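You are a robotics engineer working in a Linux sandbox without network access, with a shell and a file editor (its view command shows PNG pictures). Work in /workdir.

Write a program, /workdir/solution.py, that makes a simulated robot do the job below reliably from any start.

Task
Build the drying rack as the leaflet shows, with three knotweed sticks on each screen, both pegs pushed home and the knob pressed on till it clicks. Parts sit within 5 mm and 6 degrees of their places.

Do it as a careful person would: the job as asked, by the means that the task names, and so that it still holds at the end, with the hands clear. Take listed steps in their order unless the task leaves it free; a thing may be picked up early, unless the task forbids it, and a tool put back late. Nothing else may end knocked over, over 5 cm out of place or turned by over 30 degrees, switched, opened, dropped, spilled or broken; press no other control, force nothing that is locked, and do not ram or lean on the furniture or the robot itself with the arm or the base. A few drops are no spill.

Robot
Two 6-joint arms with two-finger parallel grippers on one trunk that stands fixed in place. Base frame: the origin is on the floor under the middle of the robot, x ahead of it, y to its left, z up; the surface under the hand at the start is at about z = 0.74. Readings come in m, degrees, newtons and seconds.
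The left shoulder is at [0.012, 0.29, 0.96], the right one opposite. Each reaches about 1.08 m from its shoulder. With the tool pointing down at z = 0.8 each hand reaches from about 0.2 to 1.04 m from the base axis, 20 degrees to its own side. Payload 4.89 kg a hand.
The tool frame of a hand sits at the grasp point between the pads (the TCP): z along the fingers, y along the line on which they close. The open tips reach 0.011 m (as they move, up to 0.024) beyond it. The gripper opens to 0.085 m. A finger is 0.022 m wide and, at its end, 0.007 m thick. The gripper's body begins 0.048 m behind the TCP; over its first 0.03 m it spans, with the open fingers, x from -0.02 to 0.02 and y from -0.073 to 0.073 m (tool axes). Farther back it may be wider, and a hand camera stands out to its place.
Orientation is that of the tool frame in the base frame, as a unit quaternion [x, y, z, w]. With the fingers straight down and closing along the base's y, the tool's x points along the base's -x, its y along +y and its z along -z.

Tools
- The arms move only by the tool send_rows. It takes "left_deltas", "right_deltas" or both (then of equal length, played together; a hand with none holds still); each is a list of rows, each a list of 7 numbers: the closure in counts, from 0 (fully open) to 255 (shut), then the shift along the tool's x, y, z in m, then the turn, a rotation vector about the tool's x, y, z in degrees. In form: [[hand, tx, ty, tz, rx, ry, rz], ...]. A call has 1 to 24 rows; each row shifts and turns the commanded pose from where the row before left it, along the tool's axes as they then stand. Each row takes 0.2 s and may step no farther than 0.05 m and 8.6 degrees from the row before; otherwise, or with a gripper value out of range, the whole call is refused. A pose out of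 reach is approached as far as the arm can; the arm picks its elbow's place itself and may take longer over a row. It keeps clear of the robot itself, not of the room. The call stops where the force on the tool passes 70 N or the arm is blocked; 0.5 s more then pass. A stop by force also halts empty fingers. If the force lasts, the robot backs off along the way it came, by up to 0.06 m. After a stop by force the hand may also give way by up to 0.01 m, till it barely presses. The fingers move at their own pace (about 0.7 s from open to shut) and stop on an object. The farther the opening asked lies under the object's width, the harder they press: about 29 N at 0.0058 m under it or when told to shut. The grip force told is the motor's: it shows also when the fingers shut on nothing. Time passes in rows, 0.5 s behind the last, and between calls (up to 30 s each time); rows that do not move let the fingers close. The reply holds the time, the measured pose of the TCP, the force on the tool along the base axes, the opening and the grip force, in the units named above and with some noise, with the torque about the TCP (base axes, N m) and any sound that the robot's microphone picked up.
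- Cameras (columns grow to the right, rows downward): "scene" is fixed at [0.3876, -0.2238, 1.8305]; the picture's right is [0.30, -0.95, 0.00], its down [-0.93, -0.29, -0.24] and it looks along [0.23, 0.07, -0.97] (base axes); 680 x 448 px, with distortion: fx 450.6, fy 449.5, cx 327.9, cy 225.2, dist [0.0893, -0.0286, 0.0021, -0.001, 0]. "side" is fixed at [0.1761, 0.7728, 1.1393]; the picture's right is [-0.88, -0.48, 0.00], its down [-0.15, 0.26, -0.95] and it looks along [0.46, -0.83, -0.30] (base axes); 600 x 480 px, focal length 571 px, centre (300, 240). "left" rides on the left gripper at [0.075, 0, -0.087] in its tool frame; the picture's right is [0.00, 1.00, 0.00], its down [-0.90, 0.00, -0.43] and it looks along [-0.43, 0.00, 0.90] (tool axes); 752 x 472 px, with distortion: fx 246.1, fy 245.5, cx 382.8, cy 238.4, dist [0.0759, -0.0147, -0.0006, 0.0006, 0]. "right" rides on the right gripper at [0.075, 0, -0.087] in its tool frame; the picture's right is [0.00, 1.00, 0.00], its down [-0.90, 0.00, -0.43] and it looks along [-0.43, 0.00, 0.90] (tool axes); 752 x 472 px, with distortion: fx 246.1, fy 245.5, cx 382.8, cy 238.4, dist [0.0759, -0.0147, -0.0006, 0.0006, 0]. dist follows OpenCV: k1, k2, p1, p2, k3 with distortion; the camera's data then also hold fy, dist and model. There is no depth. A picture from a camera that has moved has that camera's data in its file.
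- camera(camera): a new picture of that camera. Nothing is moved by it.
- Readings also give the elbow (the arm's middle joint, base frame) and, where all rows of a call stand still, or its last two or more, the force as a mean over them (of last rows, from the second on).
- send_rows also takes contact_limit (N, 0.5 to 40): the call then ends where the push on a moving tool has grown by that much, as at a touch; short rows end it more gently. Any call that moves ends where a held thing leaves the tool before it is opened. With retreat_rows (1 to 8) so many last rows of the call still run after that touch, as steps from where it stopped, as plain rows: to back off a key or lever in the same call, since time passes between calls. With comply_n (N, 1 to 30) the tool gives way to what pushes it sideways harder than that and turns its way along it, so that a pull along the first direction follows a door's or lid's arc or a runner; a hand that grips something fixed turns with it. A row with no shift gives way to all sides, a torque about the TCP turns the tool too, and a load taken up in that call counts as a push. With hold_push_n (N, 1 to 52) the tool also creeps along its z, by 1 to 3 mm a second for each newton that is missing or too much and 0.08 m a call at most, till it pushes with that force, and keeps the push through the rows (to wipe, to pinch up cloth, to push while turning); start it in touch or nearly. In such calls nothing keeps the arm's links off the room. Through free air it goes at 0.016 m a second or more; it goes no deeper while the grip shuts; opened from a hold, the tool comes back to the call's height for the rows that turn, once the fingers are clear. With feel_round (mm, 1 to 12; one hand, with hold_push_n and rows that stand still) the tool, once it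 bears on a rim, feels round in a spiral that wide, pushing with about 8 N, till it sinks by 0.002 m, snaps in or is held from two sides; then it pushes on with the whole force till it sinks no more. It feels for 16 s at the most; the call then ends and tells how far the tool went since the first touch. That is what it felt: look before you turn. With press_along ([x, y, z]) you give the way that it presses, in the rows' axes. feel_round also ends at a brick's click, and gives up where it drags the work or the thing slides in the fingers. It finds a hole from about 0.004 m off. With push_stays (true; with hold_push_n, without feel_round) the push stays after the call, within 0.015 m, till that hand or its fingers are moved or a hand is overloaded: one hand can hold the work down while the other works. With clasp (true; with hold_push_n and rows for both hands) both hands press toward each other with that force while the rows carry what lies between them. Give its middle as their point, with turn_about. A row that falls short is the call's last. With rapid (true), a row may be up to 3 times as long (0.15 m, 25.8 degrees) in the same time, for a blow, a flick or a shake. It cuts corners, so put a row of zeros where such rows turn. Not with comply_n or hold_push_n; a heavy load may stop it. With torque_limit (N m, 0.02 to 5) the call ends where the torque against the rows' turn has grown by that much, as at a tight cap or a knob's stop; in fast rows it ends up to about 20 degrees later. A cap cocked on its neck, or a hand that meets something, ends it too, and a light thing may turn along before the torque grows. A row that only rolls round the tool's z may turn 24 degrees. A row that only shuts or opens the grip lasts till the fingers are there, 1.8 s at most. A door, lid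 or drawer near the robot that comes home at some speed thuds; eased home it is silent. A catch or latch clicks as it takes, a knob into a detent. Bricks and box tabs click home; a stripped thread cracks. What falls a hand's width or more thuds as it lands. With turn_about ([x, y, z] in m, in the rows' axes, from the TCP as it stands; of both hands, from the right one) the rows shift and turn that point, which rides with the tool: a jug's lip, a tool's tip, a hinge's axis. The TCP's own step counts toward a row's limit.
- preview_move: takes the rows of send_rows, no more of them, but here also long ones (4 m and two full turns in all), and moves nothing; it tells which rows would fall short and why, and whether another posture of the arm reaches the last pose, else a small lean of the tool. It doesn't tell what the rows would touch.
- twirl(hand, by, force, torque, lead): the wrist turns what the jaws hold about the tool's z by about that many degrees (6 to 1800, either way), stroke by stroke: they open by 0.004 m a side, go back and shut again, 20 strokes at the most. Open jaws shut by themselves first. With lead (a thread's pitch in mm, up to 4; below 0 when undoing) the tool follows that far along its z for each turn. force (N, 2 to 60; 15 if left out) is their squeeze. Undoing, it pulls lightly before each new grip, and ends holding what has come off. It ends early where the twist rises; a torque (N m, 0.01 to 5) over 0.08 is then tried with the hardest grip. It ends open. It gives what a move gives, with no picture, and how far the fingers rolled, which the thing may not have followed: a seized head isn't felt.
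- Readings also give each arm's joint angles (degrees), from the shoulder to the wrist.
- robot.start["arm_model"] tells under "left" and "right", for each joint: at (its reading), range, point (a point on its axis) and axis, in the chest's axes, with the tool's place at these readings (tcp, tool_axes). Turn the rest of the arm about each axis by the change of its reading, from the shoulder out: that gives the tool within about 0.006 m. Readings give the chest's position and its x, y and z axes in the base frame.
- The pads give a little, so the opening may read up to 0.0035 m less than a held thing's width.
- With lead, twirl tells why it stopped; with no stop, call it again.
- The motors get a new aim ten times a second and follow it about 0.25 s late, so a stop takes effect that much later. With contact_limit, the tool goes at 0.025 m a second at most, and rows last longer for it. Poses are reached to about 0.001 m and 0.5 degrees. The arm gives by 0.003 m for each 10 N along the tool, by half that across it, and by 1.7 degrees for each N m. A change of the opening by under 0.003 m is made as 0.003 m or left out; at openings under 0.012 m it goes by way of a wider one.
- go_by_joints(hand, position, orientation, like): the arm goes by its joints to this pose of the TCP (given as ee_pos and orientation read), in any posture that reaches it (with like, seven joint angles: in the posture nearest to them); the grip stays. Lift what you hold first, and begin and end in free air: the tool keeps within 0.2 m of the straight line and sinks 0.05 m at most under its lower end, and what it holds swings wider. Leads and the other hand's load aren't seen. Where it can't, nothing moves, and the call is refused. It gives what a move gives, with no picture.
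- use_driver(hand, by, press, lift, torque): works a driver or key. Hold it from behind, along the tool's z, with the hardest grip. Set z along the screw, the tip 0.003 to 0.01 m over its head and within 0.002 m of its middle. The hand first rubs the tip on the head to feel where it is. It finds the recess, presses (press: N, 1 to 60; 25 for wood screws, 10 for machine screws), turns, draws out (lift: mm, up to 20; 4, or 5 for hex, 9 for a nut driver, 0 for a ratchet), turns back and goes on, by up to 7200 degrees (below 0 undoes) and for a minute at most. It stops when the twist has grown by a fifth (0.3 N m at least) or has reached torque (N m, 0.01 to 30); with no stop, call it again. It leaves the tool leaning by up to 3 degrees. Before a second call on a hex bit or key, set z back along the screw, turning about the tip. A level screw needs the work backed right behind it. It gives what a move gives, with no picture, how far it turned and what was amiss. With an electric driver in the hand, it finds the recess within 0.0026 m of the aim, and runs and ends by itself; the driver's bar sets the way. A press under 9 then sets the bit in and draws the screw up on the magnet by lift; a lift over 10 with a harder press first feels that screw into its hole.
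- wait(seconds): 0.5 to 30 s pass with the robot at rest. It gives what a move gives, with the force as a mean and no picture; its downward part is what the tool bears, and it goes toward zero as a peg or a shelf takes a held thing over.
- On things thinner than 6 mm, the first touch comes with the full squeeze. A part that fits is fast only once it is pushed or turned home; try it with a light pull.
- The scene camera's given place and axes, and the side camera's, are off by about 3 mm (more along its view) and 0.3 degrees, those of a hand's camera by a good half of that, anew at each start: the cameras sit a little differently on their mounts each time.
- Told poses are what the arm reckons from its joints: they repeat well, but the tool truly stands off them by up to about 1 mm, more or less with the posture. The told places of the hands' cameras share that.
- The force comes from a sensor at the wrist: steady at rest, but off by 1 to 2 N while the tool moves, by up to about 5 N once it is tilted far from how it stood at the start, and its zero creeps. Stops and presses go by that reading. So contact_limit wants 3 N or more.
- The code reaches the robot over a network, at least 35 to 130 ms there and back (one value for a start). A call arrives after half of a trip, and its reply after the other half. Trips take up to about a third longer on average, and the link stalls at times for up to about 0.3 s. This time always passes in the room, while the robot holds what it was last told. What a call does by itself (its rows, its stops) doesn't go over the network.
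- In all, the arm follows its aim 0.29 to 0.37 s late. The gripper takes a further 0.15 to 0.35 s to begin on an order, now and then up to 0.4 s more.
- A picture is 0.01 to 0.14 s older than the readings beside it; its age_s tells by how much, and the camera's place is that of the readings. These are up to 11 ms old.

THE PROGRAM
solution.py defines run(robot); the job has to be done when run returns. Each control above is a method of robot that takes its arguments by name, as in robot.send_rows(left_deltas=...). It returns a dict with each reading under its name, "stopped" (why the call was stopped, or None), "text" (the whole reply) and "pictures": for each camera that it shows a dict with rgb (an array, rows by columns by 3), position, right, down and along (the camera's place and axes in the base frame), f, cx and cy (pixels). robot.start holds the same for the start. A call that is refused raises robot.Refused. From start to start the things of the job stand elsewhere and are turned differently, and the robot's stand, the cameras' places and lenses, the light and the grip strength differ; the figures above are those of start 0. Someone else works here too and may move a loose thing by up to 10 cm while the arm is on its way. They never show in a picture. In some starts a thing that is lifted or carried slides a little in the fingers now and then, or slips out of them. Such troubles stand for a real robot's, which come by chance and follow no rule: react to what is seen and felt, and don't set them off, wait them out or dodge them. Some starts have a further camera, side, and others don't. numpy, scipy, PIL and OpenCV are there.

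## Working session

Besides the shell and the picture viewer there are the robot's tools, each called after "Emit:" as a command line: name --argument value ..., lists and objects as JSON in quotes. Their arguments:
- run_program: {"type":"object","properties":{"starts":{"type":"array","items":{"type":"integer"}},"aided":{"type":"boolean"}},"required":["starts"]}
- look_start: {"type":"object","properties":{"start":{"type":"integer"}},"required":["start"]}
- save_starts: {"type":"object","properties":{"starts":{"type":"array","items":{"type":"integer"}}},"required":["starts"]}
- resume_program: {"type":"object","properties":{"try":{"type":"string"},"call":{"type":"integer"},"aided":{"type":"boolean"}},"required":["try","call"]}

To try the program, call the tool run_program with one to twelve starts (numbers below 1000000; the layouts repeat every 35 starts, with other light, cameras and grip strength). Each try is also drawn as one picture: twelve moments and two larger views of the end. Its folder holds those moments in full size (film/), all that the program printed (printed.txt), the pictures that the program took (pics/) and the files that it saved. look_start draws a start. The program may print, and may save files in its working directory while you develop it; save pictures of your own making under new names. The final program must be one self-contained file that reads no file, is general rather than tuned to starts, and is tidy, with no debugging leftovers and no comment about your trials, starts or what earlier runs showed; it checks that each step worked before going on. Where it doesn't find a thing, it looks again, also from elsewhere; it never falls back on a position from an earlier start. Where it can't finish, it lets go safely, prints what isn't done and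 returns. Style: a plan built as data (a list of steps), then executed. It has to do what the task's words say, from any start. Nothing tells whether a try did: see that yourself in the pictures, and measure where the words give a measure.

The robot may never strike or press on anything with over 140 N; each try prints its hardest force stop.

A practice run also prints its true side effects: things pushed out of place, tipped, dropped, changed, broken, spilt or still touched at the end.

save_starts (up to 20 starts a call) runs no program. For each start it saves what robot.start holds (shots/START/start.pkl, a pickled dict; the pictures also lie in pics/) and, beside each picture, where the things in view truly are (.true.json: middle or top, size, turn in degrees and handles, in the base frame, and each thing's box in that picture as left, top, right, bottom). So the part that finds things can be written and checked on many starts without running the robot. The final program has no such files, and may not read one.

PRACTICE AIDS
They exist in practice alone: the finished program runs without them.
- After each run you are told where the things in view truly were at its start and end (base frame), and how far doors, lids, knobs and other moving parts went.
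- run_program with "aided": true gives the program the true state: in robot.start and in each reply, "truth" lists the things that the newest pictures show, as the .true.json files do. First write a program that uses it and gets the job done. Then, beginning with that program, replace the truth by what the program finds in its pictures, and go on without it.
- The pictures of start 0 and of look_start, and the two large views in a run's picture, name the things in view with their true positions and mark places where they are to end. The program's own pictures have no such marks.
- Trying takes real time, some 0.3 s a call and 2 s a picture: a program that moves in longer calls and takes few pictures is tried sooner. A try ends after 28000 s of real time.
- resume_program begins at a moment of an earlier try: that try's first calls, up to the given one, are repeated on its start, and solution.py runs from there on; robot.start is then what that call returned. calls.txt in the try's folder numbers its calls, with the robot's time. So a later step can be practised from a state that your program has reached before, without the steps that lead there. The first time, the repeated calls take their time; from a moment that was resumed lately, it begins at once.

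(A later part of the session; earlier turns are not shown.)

Emit:
resume_program --try "033_start420" --call 89

```text
start 420: the program ran to its end; ended at 265 s after 61 calls; force stops 0; side effects: none; picture: runs/034_start420/film.png
truly, at the start (base frame, m): drying rack base middle [0.741, -0.053, 0.756], turned -96.0 degrees; rack side middle [0.585, -0.444, 0.848], turned -90.0 degrees; rack side middle [0.735, -0.436, 0.848], turned 90.0 degrees; top rail middle [0.619, -0.366, 0.755], turned 179.0 degrees; peeled knotweed stick middle [0.535, -0.255, 0.757], turned -90.0 degrees; peeled knotweed stick middle [0.566, -0.255, 0.757], turned -90.0 degrees; peeled knotweed stick middle [0.597, -0.255, 0.757], turned -90.0 degrees; peeled knotweed stick middle [0.628, -0.255, 0.757], turned -90.0 degrees; peeled knotweed stick middle [0.905, -0.336, 0.748], turned -36.0 degrees; peeled knotweed stick middle [0.69, -0.255, 0.757], turned -90.0 degrees; peeled knotweed stick middle [0.592, -0.141, 0.748], turned 43.0 degrees; peeled knotweed stick middle [0.752, -0.255, 0.757], turned -90.0 degrees; peeled knotweed stick middle [0.783, -0.255, 0.757], turned -90.0 degrees; slatted screen middle [0.556, 0.111, 0.76], turned 28.0 degrees; slatted screen middle [0.73, 0.15, 0.76], turned -90.0 degrees; slatted screen middle [0.73, 0.303, 0.76], turned -90.0 degrees
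truly, at the end (base frame, m): drying rack base middle [0.741, -0.053, 0.756], turned -96.0 degrees; rack side middle [0.748, 0.008, 0.846], turned -96.0 degrees; rack side middle [0.736, -0.115, 0.846], turned 84.0 degrees; top rail middle [0.619, -0.366, 0.755], turned 179.0 degrees; peeled knotweed stick middle [0.535, -0.255, 0.757], turned -90.0 degrees; peeled knotweed stick middle [0.566, -0.255, 0.757], turned -90.0 degrees; peeled knotweed stick middle [0.597, -0.255, 0.757], turned -90.0 degrees; peeled knotweed stick middle [0.628, -0.255, 0.757], turned -90.0 degrees; peeled knotweed stick middle [0.905, -0.336, 0.748], turned -36.0 degrees; peeled knotweed stick middle [0.691, -0.267, 0.757], turned -90.0 degrees; peeled knotweed stick middle [0.592, -0.141, 0.748], turned 43.0 degrees; peeled knotweed stick middle [0.752, -0.255, 0.757], turned -90.0 degrees; peeled knotweed stick middle [0.783, -0.255, 0.757], turned -90.0 degrees; slatted screen middle [0.556, 0.111, 0.76], turned 28.0 degrees; slatted screen middle [0.73, 0.15, 0.76], turned -90.0 degrees; slatted screen middle [0.73, 0.303, 0.76], turned -90.0 degrees
```

```bash
cd /workdir; cat work/both.sh; cat work/p1.py; ls runs | tail -3
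```

```text
#!/bin/bash
# both.sh script [layouts...] : runs on two cores
export OMP_NUM_THREADS=1 OPENBLAS_NUM_THREADS=1; sc=$1; shift; L=(${@:-$(seq 0 34)}); n=$(( (${#L[@]}+1)/2 ))
(python /workdir/work/$sc ${L[@]:0:$n} > /tmp/a.txt 2>&1 & python /workdir/work/$sc ${L[@]:$n} > /tmp/b.txt 2>&1; wait); cat /tmp/a.txt /tmp/b.txt | cut -c1-${W:-200}
exec(open('/workdir/work/dev.py').read())
os.chdir('/tmp')
def note(*a): LOG.append(a)
def teleport(arm,T):
    q=arm.chain.solve(T); r=dict(arm.reply); full=np.array(r[f'{arm.name}_joint angles'],float); full[arm.chain.used]=np.degrees(q)
    r[f'{arm.name}_joint angles']=full; r[f'{arm.name}_ee_pos']=T[:3,3]; r[f'{arm.name}_orientation']=Rotation.from_matrix(T[:3,:3]).as_quat(); arm.reply=r
def opening(arm,w): arm.reply=dict(arm.reply); arm.reply[f'{arm.name}_grip_width']=w/1000
def dump(job,s,tag,**k): pickle.dump(dict(state_of(job),start=pickle.load(open(f'/workdir/work/lay/{s}.pkl','rb'))['start'],**k),open(f'/tmp/{tag}.pkl','wb'))
def play(c):
    t=c.thing; step=c.step; l=LOG[-1]; out.append(f"{c.arm.name[0]}{l[5]}"+{1.4:'',0.3:'~',-1.0:'!'}[l[3]])
    try:
        for a in job.arms:
            if a is not c.arm:
                goal=PARKING[a.name]; who=a
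                if apart(a.T,goal)[0]>20: route(a,goal,w.placed())
                teleport(a,goal)
        who=c.arm; opening(c.arm,c.opening); goal=c.taking@shift(z=-HOVER); route(c.arm,goal,w.placed()); teleport(c.arm,shift(z=HOVER)@c.taking)
        opening(c.arm,c.grasp.width); c.arm.load,c.arm.in_hand=t,inv(c.grasp.hold); W=way(w,step,c.seat,c.arm.in_hand); goal=W[0]
        route(c.arm,W[0],w.placed(t)); teleport(c.arm,W[-1]@shift(z=-step.way_out))
    except Setback as e: out.append(f'[ROUTE {c.arm.load is not None}]'); dump(job,s,f'route_{s}',goal=goal,T=who.T,who=who.name,opening=who.opening)
    c.arm.load=None; t.T=w.target(step)@(c.seat if step.action!='fit' else np.eye(4))
def relay(step,t):
    t1=time.time(); c=choose_relay(w,job.arms,step,t); out.append(f'<relay {t.kind.name} {time.time()-t1:.0f}s'+(show(c.step.place) if c else ' NONE'))
    if c: play(c)
    out.append('>')
def route(*a):
    if next(routes(*a),None) is None: raise Setback("x")
for s in map(int,sys.argv[1:]):
    job=job_at(f'/workdir/work/lay/{s}.pkl'); w=job.world; out=[]; t0=time.time(); LOG=[]
    for t in w.loose(stick_kind):
        if any(gap(STICK,t.T,m.kind.shape,m.T)<-2*MM for m in w.things if m.kind in mat_kinds) and abs(t.T[2,3]-0.748)<0.002: t.T=shift(z=9)@t.T
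    for a in job.arms: teleport(a,PARKING[a.name])
    finished=w.foreseen(PLAN)
    for kind,last in {l.kind:l for l in PLAN if l.action=='fit'}.items():
        for t in w.loose(kind) if kind is not side_kind else ():
            if hemmed_in(finished,job.arms,t) and not hemmed_in(w.foreseen([]),job.arms,t): relay(last,t)
    out.append('|')
    for step in PLAN:
        if step.action=='push home': w.built()[step.name].T=w.target(step); w.built()[step.name].place=step.place
        if step.action!='fit': continue
        things=w.loose(step.kind)
        c=choose(w,job.arms,step,things) if things else None
        for t in things:
            if c is None: relay(step,t); c=choose(w,job.arms,step,[t])
        if c is None:
            if things: dump(job,s,f'no_{s}_{step.name.replace(" ","_")}')
            out.append(f"[{'NO' if things else 'unseen'} {step.name[:12]}]"); t=things[0] if things else Thing(step.kind,np.eye(4))
            if not things: w.things.append(t)
        else: t=c.thing; play(c)
        t.T=w.target(step); t.name,t.place=step.name,step.place
    print(s,' '.join(out),f'{time.time()-t0:.0f}s',flush=True)
033_start422
033_start423
034_start420
```

```bash
cd /workdir; (W=260 work/both.sh p1.py > /tmp/p1_out.txt 2>&1 &) ; cut -c1-190 runs/034_start420/log.txt | grep -v "  pic" | head -150
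```

```text
[89] STEP fit the second side cpu 1 real 164
[90]   preview every row is in reach
[91]   mv r 24  t 177.5 [757.7, -186.9, 876.4] err [-0.2, 0.3, -0.1] 0.36 F [-1.3, -1.2, -0.8] w 85.1 M [0.25, -0.18, 0.07] 
[92]   mv r 10  t 180.2 [651.5, -179.4, 852.1] err [-0.1, 0.5, -0.4] 0.13 F [-1.5, -1.2, -0.9] w 85.1 M [0.2, -0.17, 0.11] 
[93] refit side e0.53 c0.93 n307 at [749.6, -203.8, 785.3] h-80.2 d[0.5, -0.6, 1.0] r[-0.4, 0.2, 0.0]
[93] refit side e0.53 c0.93 n307 at [749.6, -203.8, 785.3] h-84.0 d[0.4, -0.6, 1.0] r[-0.5, 0.2, 0.0]
[93] refit side e0.36 c0.88 n317 at [728.0, -64.3, 785.6] h-67.8 d[-21.2, 138.9, 1.3] r[0.5, 0.4, -179.9]
[93] located e0.53 c0.93 n307 at [749.6, -203.8, 785.3] h-80.2 d[0.5, -0.6, 1.0] r[-0.4, 0.2, 0.0]
[93] settled e0.00 c0.00 n0 at [749.6, -203.8, 785.3] h-80.2 d[0.0, 0.0, 0.0] r[-0.0, 0.0, -0.0]
[93] relay side None
[93] turn over right Grasp(tips=(8.0, 0, -13), camera=0, lean=-90, width=60, depth=0.0, roll=0.0) Grasp(tips=(0, 0, 145), camera=90, lean=0, width=10, depth=0.0, roll=0.0) [ 0.659 -0.105  0.
[94]   mv r 1  t 185.7 [651.5, -179.5, 852.2] err [-0.1, 0.2, -0.2] 0.1 F [-1.6, -1.3, -0.6] w 82.0 M [0.19, -0.14, 0.14] 
[96]   mv r 23  t 191.2 [751.0, -216.1, 846.0] err [-0.5, 0.4, -0.4] 0.39 F [-0.3, -0.2, 0.2] w 82.0 M [0.02, -0.04, 0.02] 
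[97] refit side e0.70 c0.97 n125 at [750.0, -204.2, 783.5] h151.6 d[0.3, -0.5, -1.8] r[0.4, 0.5, 0.1]
[97] refit side e0.70 c0.97 n125 at [750.0, -204.3, 783.3] h158.6 d[0.4, -0.5, -2.0] r[0.4, 0.8, 0.1]
[97] refit side e0.45 c0.93 n147 at [728.4, -64.1, 784.7] h89.4 d[-21.2, 139.7, -0.5] r[0.0, 0.9, -180.0]
[97] located e0.70 c0.97 n125 at [750.0, -204.2, 783.5] h151.6 d[0.3, -0.5, -1.8] r[0.4, 0.5, 0.1]
[97] settled e0.00 c0.00 n0 at [750.0, -204.2, 783.5] h151.6 d[0.0, 0.0, 0.0] r[-0.0, -0.0, -0.0]
[99]   mv r 14  t 195.9 [738.9, -231.0, 852.0] err [0.2, -0.0, 0.2] 0.17 F [-1.1, -2.2, 0.2] w 82.0 M [0.14, 0.02, 0.03] 
[100] refit side e0.61 c0.96 n380 at [749.9, -203.4, 784.8] h175.3 d[-0.1, 0.8, 1.3] r[-0.3, -0.3, -0.1]
[100] refit side e0.60 c0.96 n380 at [749.9, -203.4, 784.8] h173.0 d[-0.1, 0.8, 1.3] r[-0.3, -0.3, -0.1]
[100] refit side e0.40 c0.88 n412 at [728.5, -63.5, 785.1] h71.8 d[-21.4, 140.8, 1.6] r[0.6, -1.1, 179.8]
[100] located e0.61 c0.96 n380 at [749.9, -203.4, 784.8] h175.3 d[-0.1, 0.8, 1.3] r[-0.3, -0.3, -0.1]
[100] settled e0.00 c0.00 n0 at [749.9, -203.4, 784.8] h175.3 d[0.0, 0.0, 0.0] r[0.0, -0.0, 0.0]
[102]   mv r 14  t 201.5 [751.5, -216.2, 846.0] err [-0.6, 0.1, 0.2] 0.26 F [-0.1, -0.3, 0.5] w 82.0 M [0.03, -0.02, 0.0] 
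[103] refit side e0.61 c0.97 n505 at [749.8, -203.6, 785.0] h-169.6 d[-0.0, -0.2, 0.2] r[-0.1, 0.1, 0.1]
[103] refit side e0.61 c0.97 n506 at [749.8, -203.6, 785.0] h-170.0 d[-0.0, -0.2, 0.2] r[-0.1, 0.2, 0.1]
[103] refit side e0.40 c0.90 n559 at [728.4, -63.8, 785.4] h89.1 d[-21.4, 139.6, 0.7] r[0.4, -0.6, 179.9]
[103] located e0.61 c0.97 n505 at [749.8, -203.6, 785.0] h-169.6 d[-0.0, -0.2, 0.2] r[-0.1, 0.1, 0.1]
[103] settled e0.00 c0.00 n0 at [749.8, -203.6, 785.0] h-169.6 d[0.0, 0.0, 0.0] r[0.0, 0.0, 0.0]
[104]   mv r 1  t 204.8 [751.8, -216.2, 821.1] err [-0.2, 0.2, 0.1] 0.1 F [0.6, 0.0, 0.6] w 82.0 M [0.0, 0.09, 0.01] 
[105]   mv r 1 {'contact_limit': 6} t 206.4 [751.6, -216.4, 795.5] err [-0.3, 0.0, -0.5] 0.1 F [0.4, -0.3, 0.5] w 82.0 M [0.04, 0.06, 0.02] 
[106]   mv r 1  t 208.5 [751.6, -216.4, 795.6] err [-0.2, 0.0, -0.3] 0.07 F [0.5, -0.3, 0.7] w 59.9 M [0.02, 0.06, 0.03] 
[107]   mv r 5  t 210.2 [751.9, -216.6, 985.8] err [0.3, -0.2, 0.2] 0.11 F [0.1, -0.1, -0.9] w 59.9 M [-0.05, 0.01, 0.01] 
[108] refit side e0.66 c0.89 n102 at [750.1, -204.5, 974.4] h-158.3 d[0.3, -0.7, -0.3] r[0.1, -0.1, 0.2]
[108] refit side e0.66 c0.90 n102 at [750.1, -204.5, 974.4] h-164.7 d[0.3, -0.7, -0.3] r[0.1, -0.1, 0.2]
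[108] refit side e0.66 c0.90 n102 at [750.2, -204.6, 974.3] h-172.4 d[0.3, -0.8, -0.4] r[0.1, -0.0, 0.2]
[108] load [ 0.3 -0.1 -0.7 -0.2 -0.1 -0.1] 0.66
[110]   mv r 8  t 212.7 [659.0, -122.3, 920.3] err [0.3, -0.3, 0.2] 0.26 F [-0.6, -1.8, -0.6] w 59.9 M [0.19, -0.03, 0.05] 
[111] refit side e0.55 c0.86 n101 at [659.1, -105.4, 921.2] h89.7 d[-0.0, 0.2, 0.1] r[0.0, -0.2, -0.1]
[111] refit side e0.55 c0.86 n101 at [659.1, -105.4, 921.2] h89.7 d[-0.0, 0.2, 0.2] r[0.0, -0.2, -0.1]
[111] refit side e0.55 c0.86 n101 at [659.1, -105.4, 921.2] h89.7 d[-0.0, 0.2, 0.2] r[0.0, -0.2, -0.1]
[111] load [ 0.   0.   0.2 -0.  -0.  -0.2] 0.55
[112]   mv l 1  t 214.6 [361.0, 620.3, 1099.8] err [0.0, 0.2, 0.0] 0.0 F [-0.1, 0.1, 0.5] w 31.6 M [-0.02, -0.01, -0.01] 
[114]   mv l 21  t 219.5 [655.8, 48.0, 1074.6] err [-2.7, -1.1, -2.5] 0.39 F [0.6, -0.4, 1.6] w 31.6 M [0.26, 0.06, -0.04] 
[115]   mv l 1  t 220.4 [658.6, 31.3, 1059.4] err [0.0, -0.2, 0.1] 0.3 F [0.6, -0.7, 0.7] w 31.6 M [0.19, 0.06, -0.04] 
[116]   mv l 1 {'contact_limit': 6} t 222.1 [658.5, 13.5, 1041.1] err [-0.1, -0.4, -0.5] 0.24 F [0.6, 0.0, 0.5] w 31.6 M [0.11, 0.06, -0.03] 
[117]   mv l 1  t 223.5 [658.9, 14.4, 1042.1] err [0.3, 0.7, 0.7] 0.16 F [0.5, 0.5, 0.6] w 10.1 M [0.06, 0.05, -0.03] 
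[118]   mv r 1  t 224.8 [658.6, -121.9, 920.5] err [-0.2, 0.2, 0.3] 0.16 F [-1.1, -1.9, 0.2] w 73.9 M [0.22, -0.07, -0.02] 
[119]   mv r 2  t 225.9 [658.4, -157.3, 956.2] err [-0.3, -0.1, 0.3] 0.16 F [-1.2, -1.4, -0.1] w 73.9 M [0.21, -0.07, -0.03] 
[121]   mv r 22  t 231.1 [358.8, -699.6, 1099.7] err [-1.2, 0.4, -0.3] 0.2 F [0.2, -0.4, 0.0] w 73.9 M [0.08, 0.05, 0.01] 
[123]   mv l 11  t 234.0 [733.7, -118.5, 996.7] err [0.1, 0.5, 0.2] 0.22 F [-0.2, 0.7, 0.5] w 10.1 M [-0.09, -0.02, -0.01] 
[124] refit side e0.52 c0.90 n132 at [732.2, -117.4, 826.3] h84.8 d[-1.6, 0.8, -0.9] r[0.2, 0.1, 0.3]
[124] refit side e0.52 c0.90 n132 at [732.2, -117.4, 826.1] h84.8 d[-1.5, 0.8, -1.1] r[0.2, 0.1, 0.3]
[124] refit side e0.52 c0.90 n132 at [732.2, -117.4, 826.1] h84.8 d[-1.5, 0.8, -1.1] r[0.2, 0.1, 0.3]
[124] load [ 0.6  1.6 -0.9  0.1 -0.2  0.3] 0.52
[124] rack e0.52 c0.00 n578 at [740.6, -52.7, 771.7] h-95.8 d[0.4, 0.2, -0.3] r[0.1, 0.1, -0.1]
[125]   mv l 1 {'contact_limit': 6} t 235.9 [734.6, -118.7, 972.1] err [-0.5, 0.1, -0.3] 0.47 F [-0.2, -0.5, 0.6] w 10.1 M [0.06, -0.03, 0.0] 
[126] refit side e0.55 c0.91 n132 at [732.7, -117.3, 801.6] h84.4 d[-0.0, 0.3, -0.2] r[0.1, -0.0, -0.0]
[126] refit side e0.55 c0.91 n132 at [732.8, -117.3, 801.4] h84.4 d[0.0, 0.2, -0.3] r[0.1, -0.0, -0.0]
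[126] refit side e0.55 c0.91 n132 at [732.8, -117.3, 801.4] h84.4 d[0.0, 0.2, -0.3] r[0.1, -0.0, -0.0]
[126] load [ 0.3  0.1 -0.2 -0.  -0.1 -0. ] 0.55
[126] rack e0.53 c0.00 n582 at [740.5, -52.7, 771.7] h-95.7 d[-0.1, -0.0, -0.3] r[0.1, 0.1, 0.1]
[127]   mv l 1 {'contact_limit': 6} t 237.1 [735.6, -119.2, 972.5] err [0.4, -0.4, -0.1] 0.26 F [-0.3, 0.4, 1.0] w 10.1 M [-0.05, -0.04, -0.01] 
[128]   mv l 8 {'contact_limit': 6} t 239.0 [735.7, -119.2, 966.3] err [0.5, -0.4, 23.7] 0.32 F [0.4, -0.4, 0.4] w 10.1 M [0.02, 0.04, -0.01] STOP stopped in row 7 (left hand): the force on 
[128] seated [ -0.6  -0.5 -23.7   3.6  -4.2  -1.1]
[129]   mv l 1 {'contact_limit': 12} t 240.0 [734.9, -117.8, 972.1] err [-0.3, 1.0, -0.5] 0.35 F [-0.6, -0.1, 0.6] w 10.1 M [0.0, -0.09, -0.02] 
[130] refit side e0.55 c0.92 n136 at [732.0, -117.6, 801.6] h84.3 d[-0.6, 0.1, 0.1] r[0.0, 0.2, -0.0]
[130] refit side e0.55 c0.92 n136 at [731.9, -117.6, 801.7] h84.3 d[-0.7, 0.1, 0.2] r[0.0, 0.2, -0.0]
[130] refit side e0.55 c0.92 n136 at [731.9, -117.6, 801.7] h84.3 d[-0.7, 0.1, 0.2] r[0.0, 0.2, -0.0]
[130] load [ 0.   0.6  0.1  0.2 -0.  -0. ] 0.55
[130] rack e0.52 c0.00 n580 at [740.4, -52.7, 771.8] h-95.7 d[-0.1, 0.1, -0.2] r[0.1, 0.1, -0.0]
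[131]   mv l 1 {'contact_limit': 6} t 241.2 [734.7, -118.7, 972.5] err [-0.4, 0.0, -0.0] 0.55 F [-0.3, -0.3, 0.6] w 10.1 M [0.03, -0.04, -0.01] 
[132]   mv l 8 {'contact_limit': 6} t 243.9 [735.1, -118.3, 942.5] err [-0.0, 0.4, -0.0] 0.12 F [-0.1, -0.1, 1.1] w 10.1 M [0.08, 0.0, 0.01] 
[132] seated [ 0.1  0.4 -0.   1.5  1.5 -0.6]
[133]   mv l 1  t 245.1 [735.1, -118.4, 942.6] err [-0.0, 0.2, 0.1] 0.08 F [-0.4, -0.3, 0.8] w 23.5 M [0.03, -0.05, 0.0] 
[134]   mv l 2  t 246.2 [735.0, -118.5, 987.5] err [0.1, -0.5, -0.1] 0.0 F [-0.6, -0.2, 0.7] w 23.5 M [0.03, -0.07, -0.02] 
[135] refit side e0.53 c0.79 n172 at [733.5, -118.6, 771.7] h84.2 d[-0.1, -0.0, -0.3] r[0.2, 0.2, -0.1]
[135] refit side e0.53 c0.79 n172 at [733.4, -118.6, 771.7] h84.2 d[-0.1, -0.0, -0.3] r[0.2, 0.2, -0.1]
[135] refit side e0.31 c0.78 n160 at [734.3, -114.4, 772.2] h-100.3 d[0.7, 4.1, 0.2] r[-1.0, -0.4, 175.4]
[135] located e0.53 c0.79 n172 at [733.5, -118.6, 771.7] h84.2 d[-0.1, -0.0, -0.3] r[0.2, 0.2, -0.1]
[135] settled e0.00 c0.00 n0 at [732.9, -118.6, 774.9] h84.2 d[-0.6, -0.0, 3.2] r[-0.1, -0.4, -0.0]
[135] choice left wanted 1.4 rank 0 90 0 spin 0 opening 32 seat 0
[136]   mv l 1  t 249.0 [735.0, -118.4, 987.4] err [0.0, -0.2, -0.2] 0.0 F [-0.6, -0.2, 0.4] w 31.6 M [0.03, -0.07, -0.01] 
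[138]   mv l 1  t 249.9 [731.5, -118.1, 994.5] err [-0.8, 0.6, 0.1] 0.37 F [0.1, -0.2, 0.1] w 31.6 M [0.02, 0.02, -0.02] 
[139] refit side e0.55 c0.81 n172 at [733.5, -118.3, 772.2] h84.2 d[0.7, 0.3, -2.7] r[0.1, 0.2, 0.0]
[139] refit side e0.55 c0.81 n172 at [733.6, -118.3, 772.2] h84.2 d[0.7, 0.2, -2.8] r[0.1, 0.2, 0.0]
[139] refit side e0.34 c0.78 n160 at [734.3, -114.0, 774.3] h-100.3 d[1.4, 4.6, -0.7] r[-2.3, -0.7, 175.5]
[139] located e0.55 c0.81 n172 at [733.5, -118.3, 772.2] h84.2 d[0.7, 0.3, -2.7] r[0.1, 0.2, 0.0]
[139] settled e0.00 c0.00 n0 at [733.3, -118.5, 775.0] h84.2 d[-0.2, -0.2, 2.8] r[-0.1, -0.1, -0.0]
[140]   mv l 1  t 252.1 [733.5, -119.1, 969.6] err [0.3, -0.4, 0.1] 0.29 F [-0.4, -0.1, 0.9] w 31.6 M [0.0, -0.06, 0.0] 
[141]   mv l 1 {'contact_limit': 6} t 253.8 [733.2, -119.0, 944.6] err [-0.0, -0.3, 0.1] 0.29 F [0.1, 0.0, 0.8] w 31.6 M [-0.01, 0.01, 0.01] 
[142]   mv l 1  t 255.9 [733.2, -119.1, 944.6] err [-0.0, -0.3, 0.1] 0.15 F [0.1, -0.1, 0.6] w 10.1 M [-0.01, 0.0, 0.01] 
[143]   mv l 3 {'contact_limit': 6} t 257.5 [733.4, -118.9, 944.6] err [-0.4, -0.2, 3.1] 0.12 F [-0.1, 0.3, 1.4] w 10.1 M [-0.07, 0.0, 0.0] STOP stopped in row 3 (left hand): the force on th
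[143] seated [ 0.4 -0.2 -3.1  0.1  2.   0.3]
[144]   mv l 1 {'contact_limit': 12} t 259.2 [733.3, -118.7, 971.3] err [-0.5, 0.0, -0.2] 0.12 F [-1.1, 0.1, -0.4] w 10.1 M [-0.02, -0.14, -0.01] 
[145] refit side e0.52 c0.90 n137 at [732.7, -118.3, 800.9] h84.5 d[-0.2, 0.4, -0.9] r[0.2, -0.1, 0.2]
[145] refit side e0.55 c0.92 n134 at [733.3, -118.4, 798.7] h84.4 d[0.4, 0.3, -3.1] r[0.2, 0.3, 0.2]
[145] refit side e0.55 c0.92 n135 at [733.3, -118.4, 798.5] h84.4 d[0.4, 0.3, -3.3] r[0.1, 0.3, 0.2]
[145] load [ 0.3 -0.3 -3.1  0.3 -0.1  0.2] 0.55
[145] rack e0.52 c0.00 n582 at [740.3, -52.9, 771.5] h-95.8 d[-0.1, -0.2, -0.5] r[0.1, 0.1, -0.1]
[146]   mv l 1 {'contact_limit': 6} t 260.3 [732.4, -118.4, 974.1] err [-0.1, 0.4, -0.5] 0.22 F [-0.5, -0.6, -0.4] w 10.1 M [0.08, -0.06, 0.0] 
[147]   mv l 8 {'contact_limit': 6} t 263.0 [732.8, -118.5, 945.2] err [0.3, 0.3, 0.6] 0.22 F [-0.6, -0.3, 0.0] w 10.1 M [0.07, -0.07, 0.01] 
[147] seated [-0.3  0.3 -0.6 -0.6 -1.2  3.6]
[148]   mv l 1  t 264.3 [732.8, -118.5, 945.3] err [0.2, 0.2, 0.5] 0.14 F [-0.7, -0.2, 0.7] w 23.5 M [0.03, -0.09, 0.0] 
[149]   mv l 2  t 265.4 [732.6, -118.6, 989.7] err [0.1, -0.2, -0.6] 0.0 F [-0.2, -0.2, 0.7] w 23.5 M [0.02, -0.02, -0.01] 
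[150] rack e0.48 c0.00 n626 at [740.3, -53.0, 771.8] h-95.8 d[-0.0, -0.1, -0.2] r[0.1, 0.1, 0.0]
[150] refit side e0.55 c0.80 n170 at [734.0, -118.7, 771.7] h84.0 d[0.4, 0.4, -0.3] r[0.1, 0.2, -0.2]
[150] refit side e0.55 c0.80 n170 at [734.2, -118.6, 771.5] h84.0 d[0.5, 0.4, -0.5] r[0.1, 0.2, -0.3]
[150] refit side e0.34 c0.66 n170 at [733.9, -119.4, 771.6] h-96.0 d[0.3, -0.4, -0.4] r[0.5, 0.3, 179.8]
[150] refit side e0.34 c0.65 n170 at [733.9, -119.8, 771.2] h-96.0 d[0.3, -0.7, -0.8] r[0.6, 0.5, 179.8]
[150] check fit the second side True [ 0.4 -0.4 -0.3  0.3 -0.  -0.2]
[150] STEP fit the bottom screen cpu 16 real 298
[150] END cpu 16 real 298
```

View /workdir/runs/034_start420/film.png

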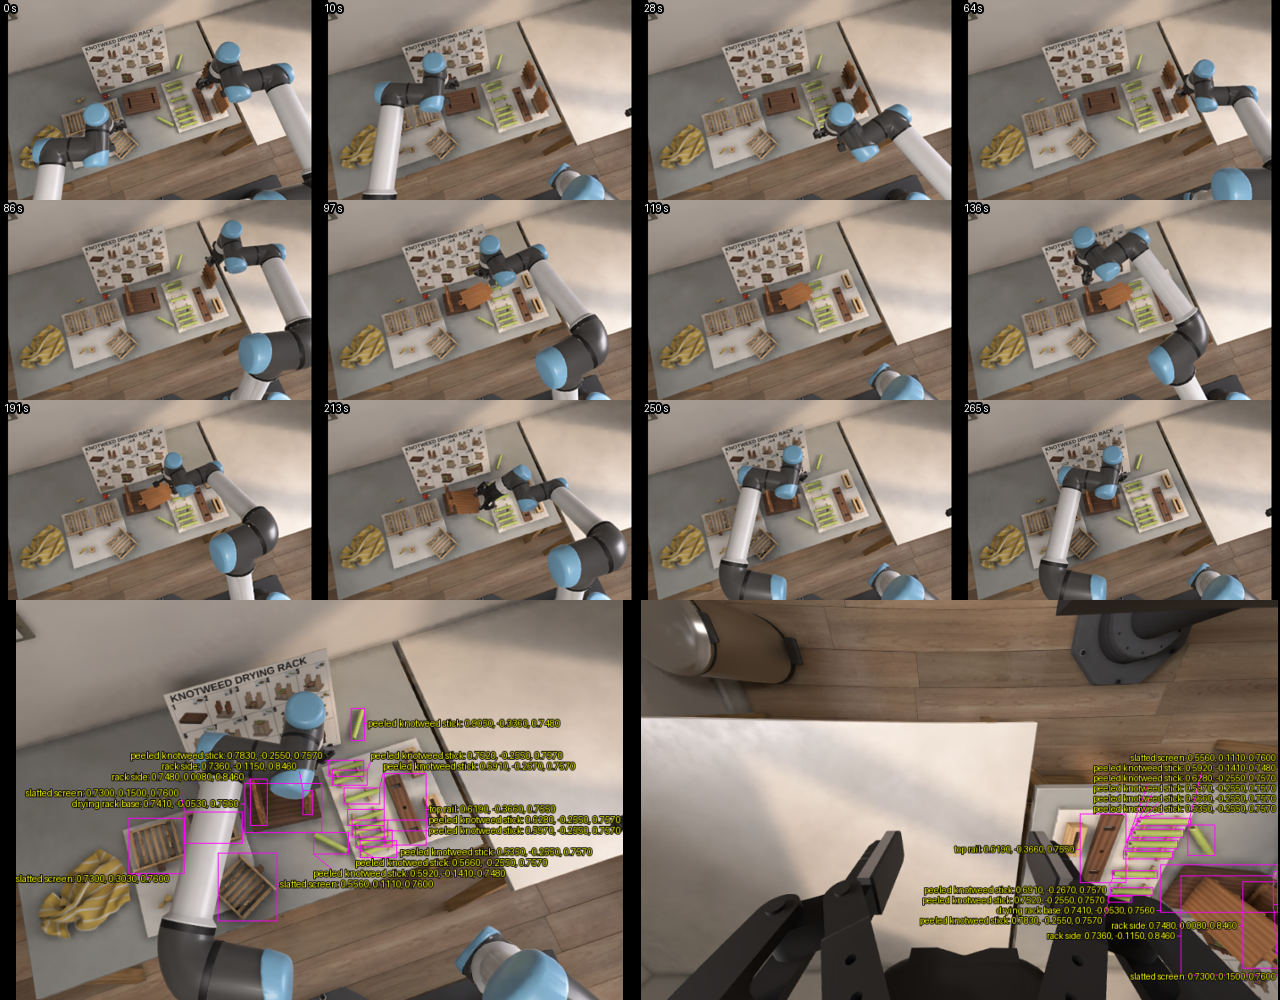

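```bash
cd /workdir; cat src/i_look.py
```

```text
# ---------------------------------------------------------------------------
# Getting about and looking
# ---------------------------------------------------------------------------

DOWN = turn(Y, 180)
PARKING = {"left": pose((0.36, 0.62, 1.10)) @ DOWN, "right": pose((0.36, -0.70, 1.10)) @ DOWN}
STATIONS = {"left": ((0.44, 0.32), (0.74, 0.32), (0.70, 0.03)),
            "right": ((0.42, -0.60), (0.74, -0.58), (0.76, -0.26), (0.44, -0.18))}
STATION_CHANGES = (((0, 0, 0), 0), ((0.07, 0.08, 0.03), 60), ((-0.05, -0.07, -0.02), -60))
RACK_SHIFTS = sorted(itertools.product(range(-90, 91, 30), repeat=2), key=np.linalg.norm)
UNSEEN = (TABLE, pose((0, 0, 1.0)))
SURVEYED = (side_kind, base_kind, leaflet_kind, *mat_kinds, rail_kind, screen_kind, stick_kind, knob_kind, holder_kind, peg_kind)
NEEDED = (base_kind, leaflet_kind, *HANDLING)


class Scout:
    """Moves the arms through free air and keeps the picture of the world up to date."""

    def __init__(self, robot):
        self.arms = [Arm(robot, name) for name in ("left", "right")]
        self.world = World()
        self.surveys = 0
        self.stale = True
        self.refuted = {kind: [] for kind in SURVEYED}

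    def travel(self, arm, goal):
        for other in self.arms:
            if other is not arm:
                self.park(other)
        self.go(arm, goal)

    def park(self, arm):
        if apart(arm.T, PARKING[arm.name])[0] > 20:
            self.go(arm, PARKING[arm.name])

    def go(self, arm, goal):
        obstacles = self.world.placed(arm.load) + ([] if self.surveys else [UNSEEN])
        obstacles += [(shape, other.T) for other in self.arms if other is not arm for shape in other.shapes]
        safer, any_way = itertools.tee(itertools.islice(routes(arm, goal, obstacles), 12))
        safer = (path for path in safer if self.world.keeps_over_table(
            [apply(T @ arm.in_hand, arm.load.kind.shape.middle) for T in (arm.T, *path)]))
        path = next(filter(arm.can_follow, itertools.chain(safer if arm.load else (), any_way)), None)
        if path is None:
            raise Setback("no free way was found")
        stopped = arm.move(*path, stride=45)
        if stopped:
            self.stale = True
            raise Setback(f"stopped on the way ({stopped})")

    def lose(self, thing):
        self.world.things.remove(thing)
        self.stale = True

    def missing(self, kinds):
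        return [kind for kind in kinds if self.world.count(kind) < kind.count]

    def survey(self):
        """Looks over the whole table, each time from other places, and brings the world up to date."""
        offset, swing = STATION_CHANGES[self.surveys % len(STATION_CHANGES)]
        views = []
        for arm in self.arms:
            own, spots = [], list(STATIONS[arm.name])
            if self.world.built() and arm is self.arms[-1]:
                spots.append(self.world.built()["base"].middle[:2] - 0.7 * np.array(offset[:2]))
            for x, y in spots:
                station = pose(np.add((x, y, 1.08), offset)) @ turn(Z, swing) @ DOWN
                if not self.surveys or room(arm, [station], FULL_OPENING, self.world.placed()) > 0:
                    with suppress(Setback):
                        self.travel(arm, station)
                        arm.grip(FULL_OPENING)
                        own.append(arm.look())
            if arm.mount is None and own:
                arm.mount = calibrated_mount(own)
                for view in own:
                    view.T = view.T @ inv(CAMERA_MOUNT) @ arm.mount
            views += own
        self.surveys += 1
        if not views:
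            raise Setback("no hand can look over the table")
        self.review(views)
        self.discover(views)
        self.stale = False

    def review(self, views):
        """Refits the rack and the loose parts, and forgets those that are no longer there."""
        world, finder = self.world, Finder(views, self.world.tall())
        if world.built() and not self.find_rack(finder.clearest(*world.built()["base"].placed)) and len(world.built()) == 1:
            self.lose(world.built()["base"])
        for thing in list(world.things):
            if thing.kind in HANDLING and thing in world.loose(thing.kind):
                result = self.locate(thing, finder.clearest(*thing.placed))
                if not result.believed and result.count > 30:
                    self.lose(thing)

    def discover(self, views):
        """Searches for what is missing; after the first survey also where a dropped part may have got to."""
        world = self.world
        for kind in self.missing(SURVEYED):
            wanted, strayed = kind.count - world.count(kind), self.surveys > 1 and kind in HANDLING
            found = self.search(views, kind, [rest for rest in kind.rests if not rest.fallen], WORK_AREA)
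            if strayed and sum(result.clear for result in found) < wanted:
                found += self.search(views, kind, [rest for rest in kind.rests if rest.fallen], WORK_AREA)
                for rise, area in world.ledges():
                    found += self.search(views, kind, [rest.raised(rise) for rest in kind.rests if not rest.fixed], area)
                found += self.search_places(views, kind)
            for result in distinct(kind.shape, found, world.placed())[:wanted]:
                note("found", kind.name, brief(result))  # dev
                world.add(Thing(kind, result.T, strayed=strayed))

    def search(self, views, kind, rests, area, *ignored):
        wanted = kind.count - self.world.count(kind) if not ignored else 1
        finder = Finder(views, self.world.tall(*ignored), area)
        return finder.find(kind, rests, self.world.placed(*ignored), wanted, self.refuted[kind])

    def search_places(self, views, kind):
        """Clear sightings of parts in places of the rack that were taken to be empty."""
        world, finder = self.world, Finder(views, self.world.tall())
        for step in PLAN:
            if step.kind is kind and step.name not in world.built() and set(step.hosts) <= set(world.built()):
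                T = world.target(step)
                result = judge(kind, T, finder.clearest(kind.shape, T), world.placed(), 0.4 * np.array(step.leeway), T)
                note("in place?", step.name, brief(result, T))  # dev
                if result.clear:
                    yield result

    def face(self, thing):
        """Brings the nearer hand's camera before a thing; gives that arm."""
        arm = min(self.arms, key=lambda arm: np.linalg.norm(arm.chain.points[0] - thing.middle))
        self.travel(arm, vantage(self.world, arm, thing))
        return arm

    def inspect(self, thing):
        self.sight_loose(thing, [self.face(thing).look()])

    def refit(self, thing, views, doubt, frame=None, start=None):
        others = self.world.placed(thing, *(arm.load for arm in self.arms))
        result = judge(thing.kind, thing.T if start is None else start, views, others, doubt, frame)
        note("refit", thing.name or thing.kind.name, brief(result, thing.T))  # dev
        return result

    def locate(self, thing, views):
        """Refits a loose thing and searches round about: it may be the other way round, or have been moved."""
        kind, middle = thing.kind, pose(thing.middle)
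        rests = [rest.raised(thing.rise) if thing.raised else rest for rest in kind.rests if thing.strayed or not rest.fallen]
        result = likeliest([self.refit(thing, views, (2.5, 2.5, 2, 1.5, 1.5, 3)),
                            self.refit(thing, views, (8, 8, 6 if thing.raised else 2, 3, 3, 8)),
                            self.refit(thing, views, (8, 8, 2, 1.5, 1.5, 3), start=middle @ HALF_TURN @ inv(middle) @ thing.T),
                            *self.search(views, kind, rests, around(thing.middle, 0.2), thing)])
        note("located", brief(result, thing.T))  # dev
        if result.believed:
            if kind is rail_kind and thing.strayed:
                result.T = self.way_up(thing, result.T, views)
            if apart(result.T, thing.T)[1] > 90 and kind in (stick_kind, rail_kind):
                result.T = result.T @ HALF_TURN
            for double in self.world.loose(kind):
                if double is not thing and double.near(result.T):
                    self.lose(double)
            thing.seen_at(settled(kind, result, views, self.world.placed(thing)).T)
            note("settled", brief(Fit(thing.T), result.T))  # dev
        return result

    def way_up(self, rail, T, views):
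        """The rail's pose with the right face up: only the knob's hole tells its two faces apart."""
        upright = T if T[2, 2] > 0 else T @ RAIL_OVER
        hole = fit_hole(RAIL_HOLE, upright @ shift(z=12), views, self.world.placed(rail))
        note("way up", brief(hole))  # dev
        overturned = hole.edges < 0.3 if hole.count > 12 else rail.overturned
        return upright @ RAIL_OVER if overturned else upright

    def sight_loose(self, thing, views):
        if not self.locate(thing, views).believed:
            self.refuted[thing.kind].append(thing.middle)
            self.lose(thing)
            raise Setback(f"the {thing.kind.name} is not where it was")

    def find_rack(self, views, *ignored):
        """Fits the rack's frame as one body standing on the table, and searches round about if it shows poorly.

        Tells whether it is where the world now has it, as far as the views show.
        """
        world, base = self.world, self.world.built()["base"]
        frame = [base, *(thing for thing in world.built().values() if thing.kind in (side_kind, rail_kind))]
        others, plain = world.placed(*frame, *ignored), 0.33 if frame[1:] else 0.45
        world.move_rack(level(base.T))

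        def fitted(offset, doubt):
            return fit([(thing.kind.shape, shift(*offset) @ thing.T) for thing in frame], views, others, doubt)

        best = fitted((0, 0), (2, 2, 0.4, 0.1, 0.1, 1))
        note("rack", brief(best, base.T))  # dev
        if best.count < 50:
            return True
        for offset in RACK_SHIFTS if best.edges < plain else ():
            other = fitted(offset, (8, 8, 0.4, 0.1, 0.1, 4))
            if other.edges > max(best.edges + 0.1, 0.36) and other.count > 90:
                best = other
                note("rack search", brief(best, base.T))  # dev
            if best.edges > 0.5:
                break
        if best.edges > 0.25:
            world.move_rack(level(best.T))
        return best.edges > 0.25 or best.count < 100

    def sight_rack(self, view, hosts, *ignored):
        """Refits the rack as a whole, then the parts that are to take the next one."""
        if not self.find_rack([view], *ignored):
            self.stale = True
            raise Setback("the rack is not where it was")
        built = self.world.built()
        for host in (built[name] for name in hosts if name != "base"):
            result = self.refit(host, [view], HANDLING[host.kind].play, host.T)
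            if result.believed:
                host.T = result.T

    def sight_hole(self, view, step):
        """Shifts a step's host till its hole is where the view shows it."""
        host, target = self.world.built()[step.hosts[0]], self.world.target(step)
        hole = fit_hole(step.hole, target, [view], [])
        note("hole", brief(hole, target))  # dev
        if hole.edges > 0.45:
            host.T = hole.T @ inv(target) @ host.T

    def sight_load(self, arm, view, doubt):
        """Finds how the part sits in the fingers: it can swing between the pads, and slide the way its weight pulls."""
        thing = arm.load
        thing.T = arm.T @ arm.in_hand
        pads = arm.T @ shift(z=tip_depth(arm.opening) - 8) @ turn(Y, heading(-arm.T[2, [2, 0]]))
        across, askew = thing.kind.shape.radius / MM / 25, HANDLING[thing.kind].askew
        result = likeliest(self.refit(thing, [view], (min(loose, across), 0.3, loose, skew, loose, skew), pads)
                           for loose, skew in ((doubt, 0.3), (2.5, askew), (7, askew)))
        if result.believed:
            note("load", (twist_between(arm.T @ arm.in_hand, result.T) / np.repeat([MM, np.radians(1)], 3)).round(1), round(result.edges, 2))  # dev
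            thing.T, arm.in_hand = result.T, inv(arm.T) @ result.T
        view.blockers.append(thing.placed)
```

```bash
cd /workdir; cat work/lg.sh; grep -n "SETBACK\|DROP" runs/033_start418/log.txt runs/033_start421/log.txt | cut -c1-170
```

```text
#!/bin/bash
# compact log: lg.sh RUN [pattern]
grep -E "${2:-STEP|choice|seated|INSEAT|check|STOP|TEXT|SETBACK|END|Error|Traceback}" /workdir/runs/$1/log.txt | cut -c1-${3:-170}
runs/033_start418/log.txt:1:[0] DROPS [('fit the first side', ('travel', 0.921594455175033))]
runs/033_start418/log.txt:63:[37] DROP fit the first side travel 0.92 [632.0, -129.0, 997.0] 
runs/033_start418/log.txt:65:[38] SETBACK fit the first side the side has slipped out of the fingers
runs/033_start418/log.txt:275:[112] SETBACK fit the first side the side is not in its place
runs/033_start418/log.txt:378:[160] SETBACK fit the bottom screen the screen has slipped out of the fingers
runs/033_start418/log.txt:1218:[493] SETBACK fit the first peg the peg does not go in
runs/033_start421/log.txt:1:[0] DROPS [('fit the second side', ('travel', 0.17002523102098097))]
runs/033_start421/log.txt:108:[56] DROP fit the second side travel 0.17 [570.0, -476.0, 997.0] 
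runs/033_start421/log.txt:110:[57] SETBACK fit the second side the side has slipped out of the fingers
runs/033_start421/log.txt:291:[121] SETBACK fit the second side the rack is not where it was
```

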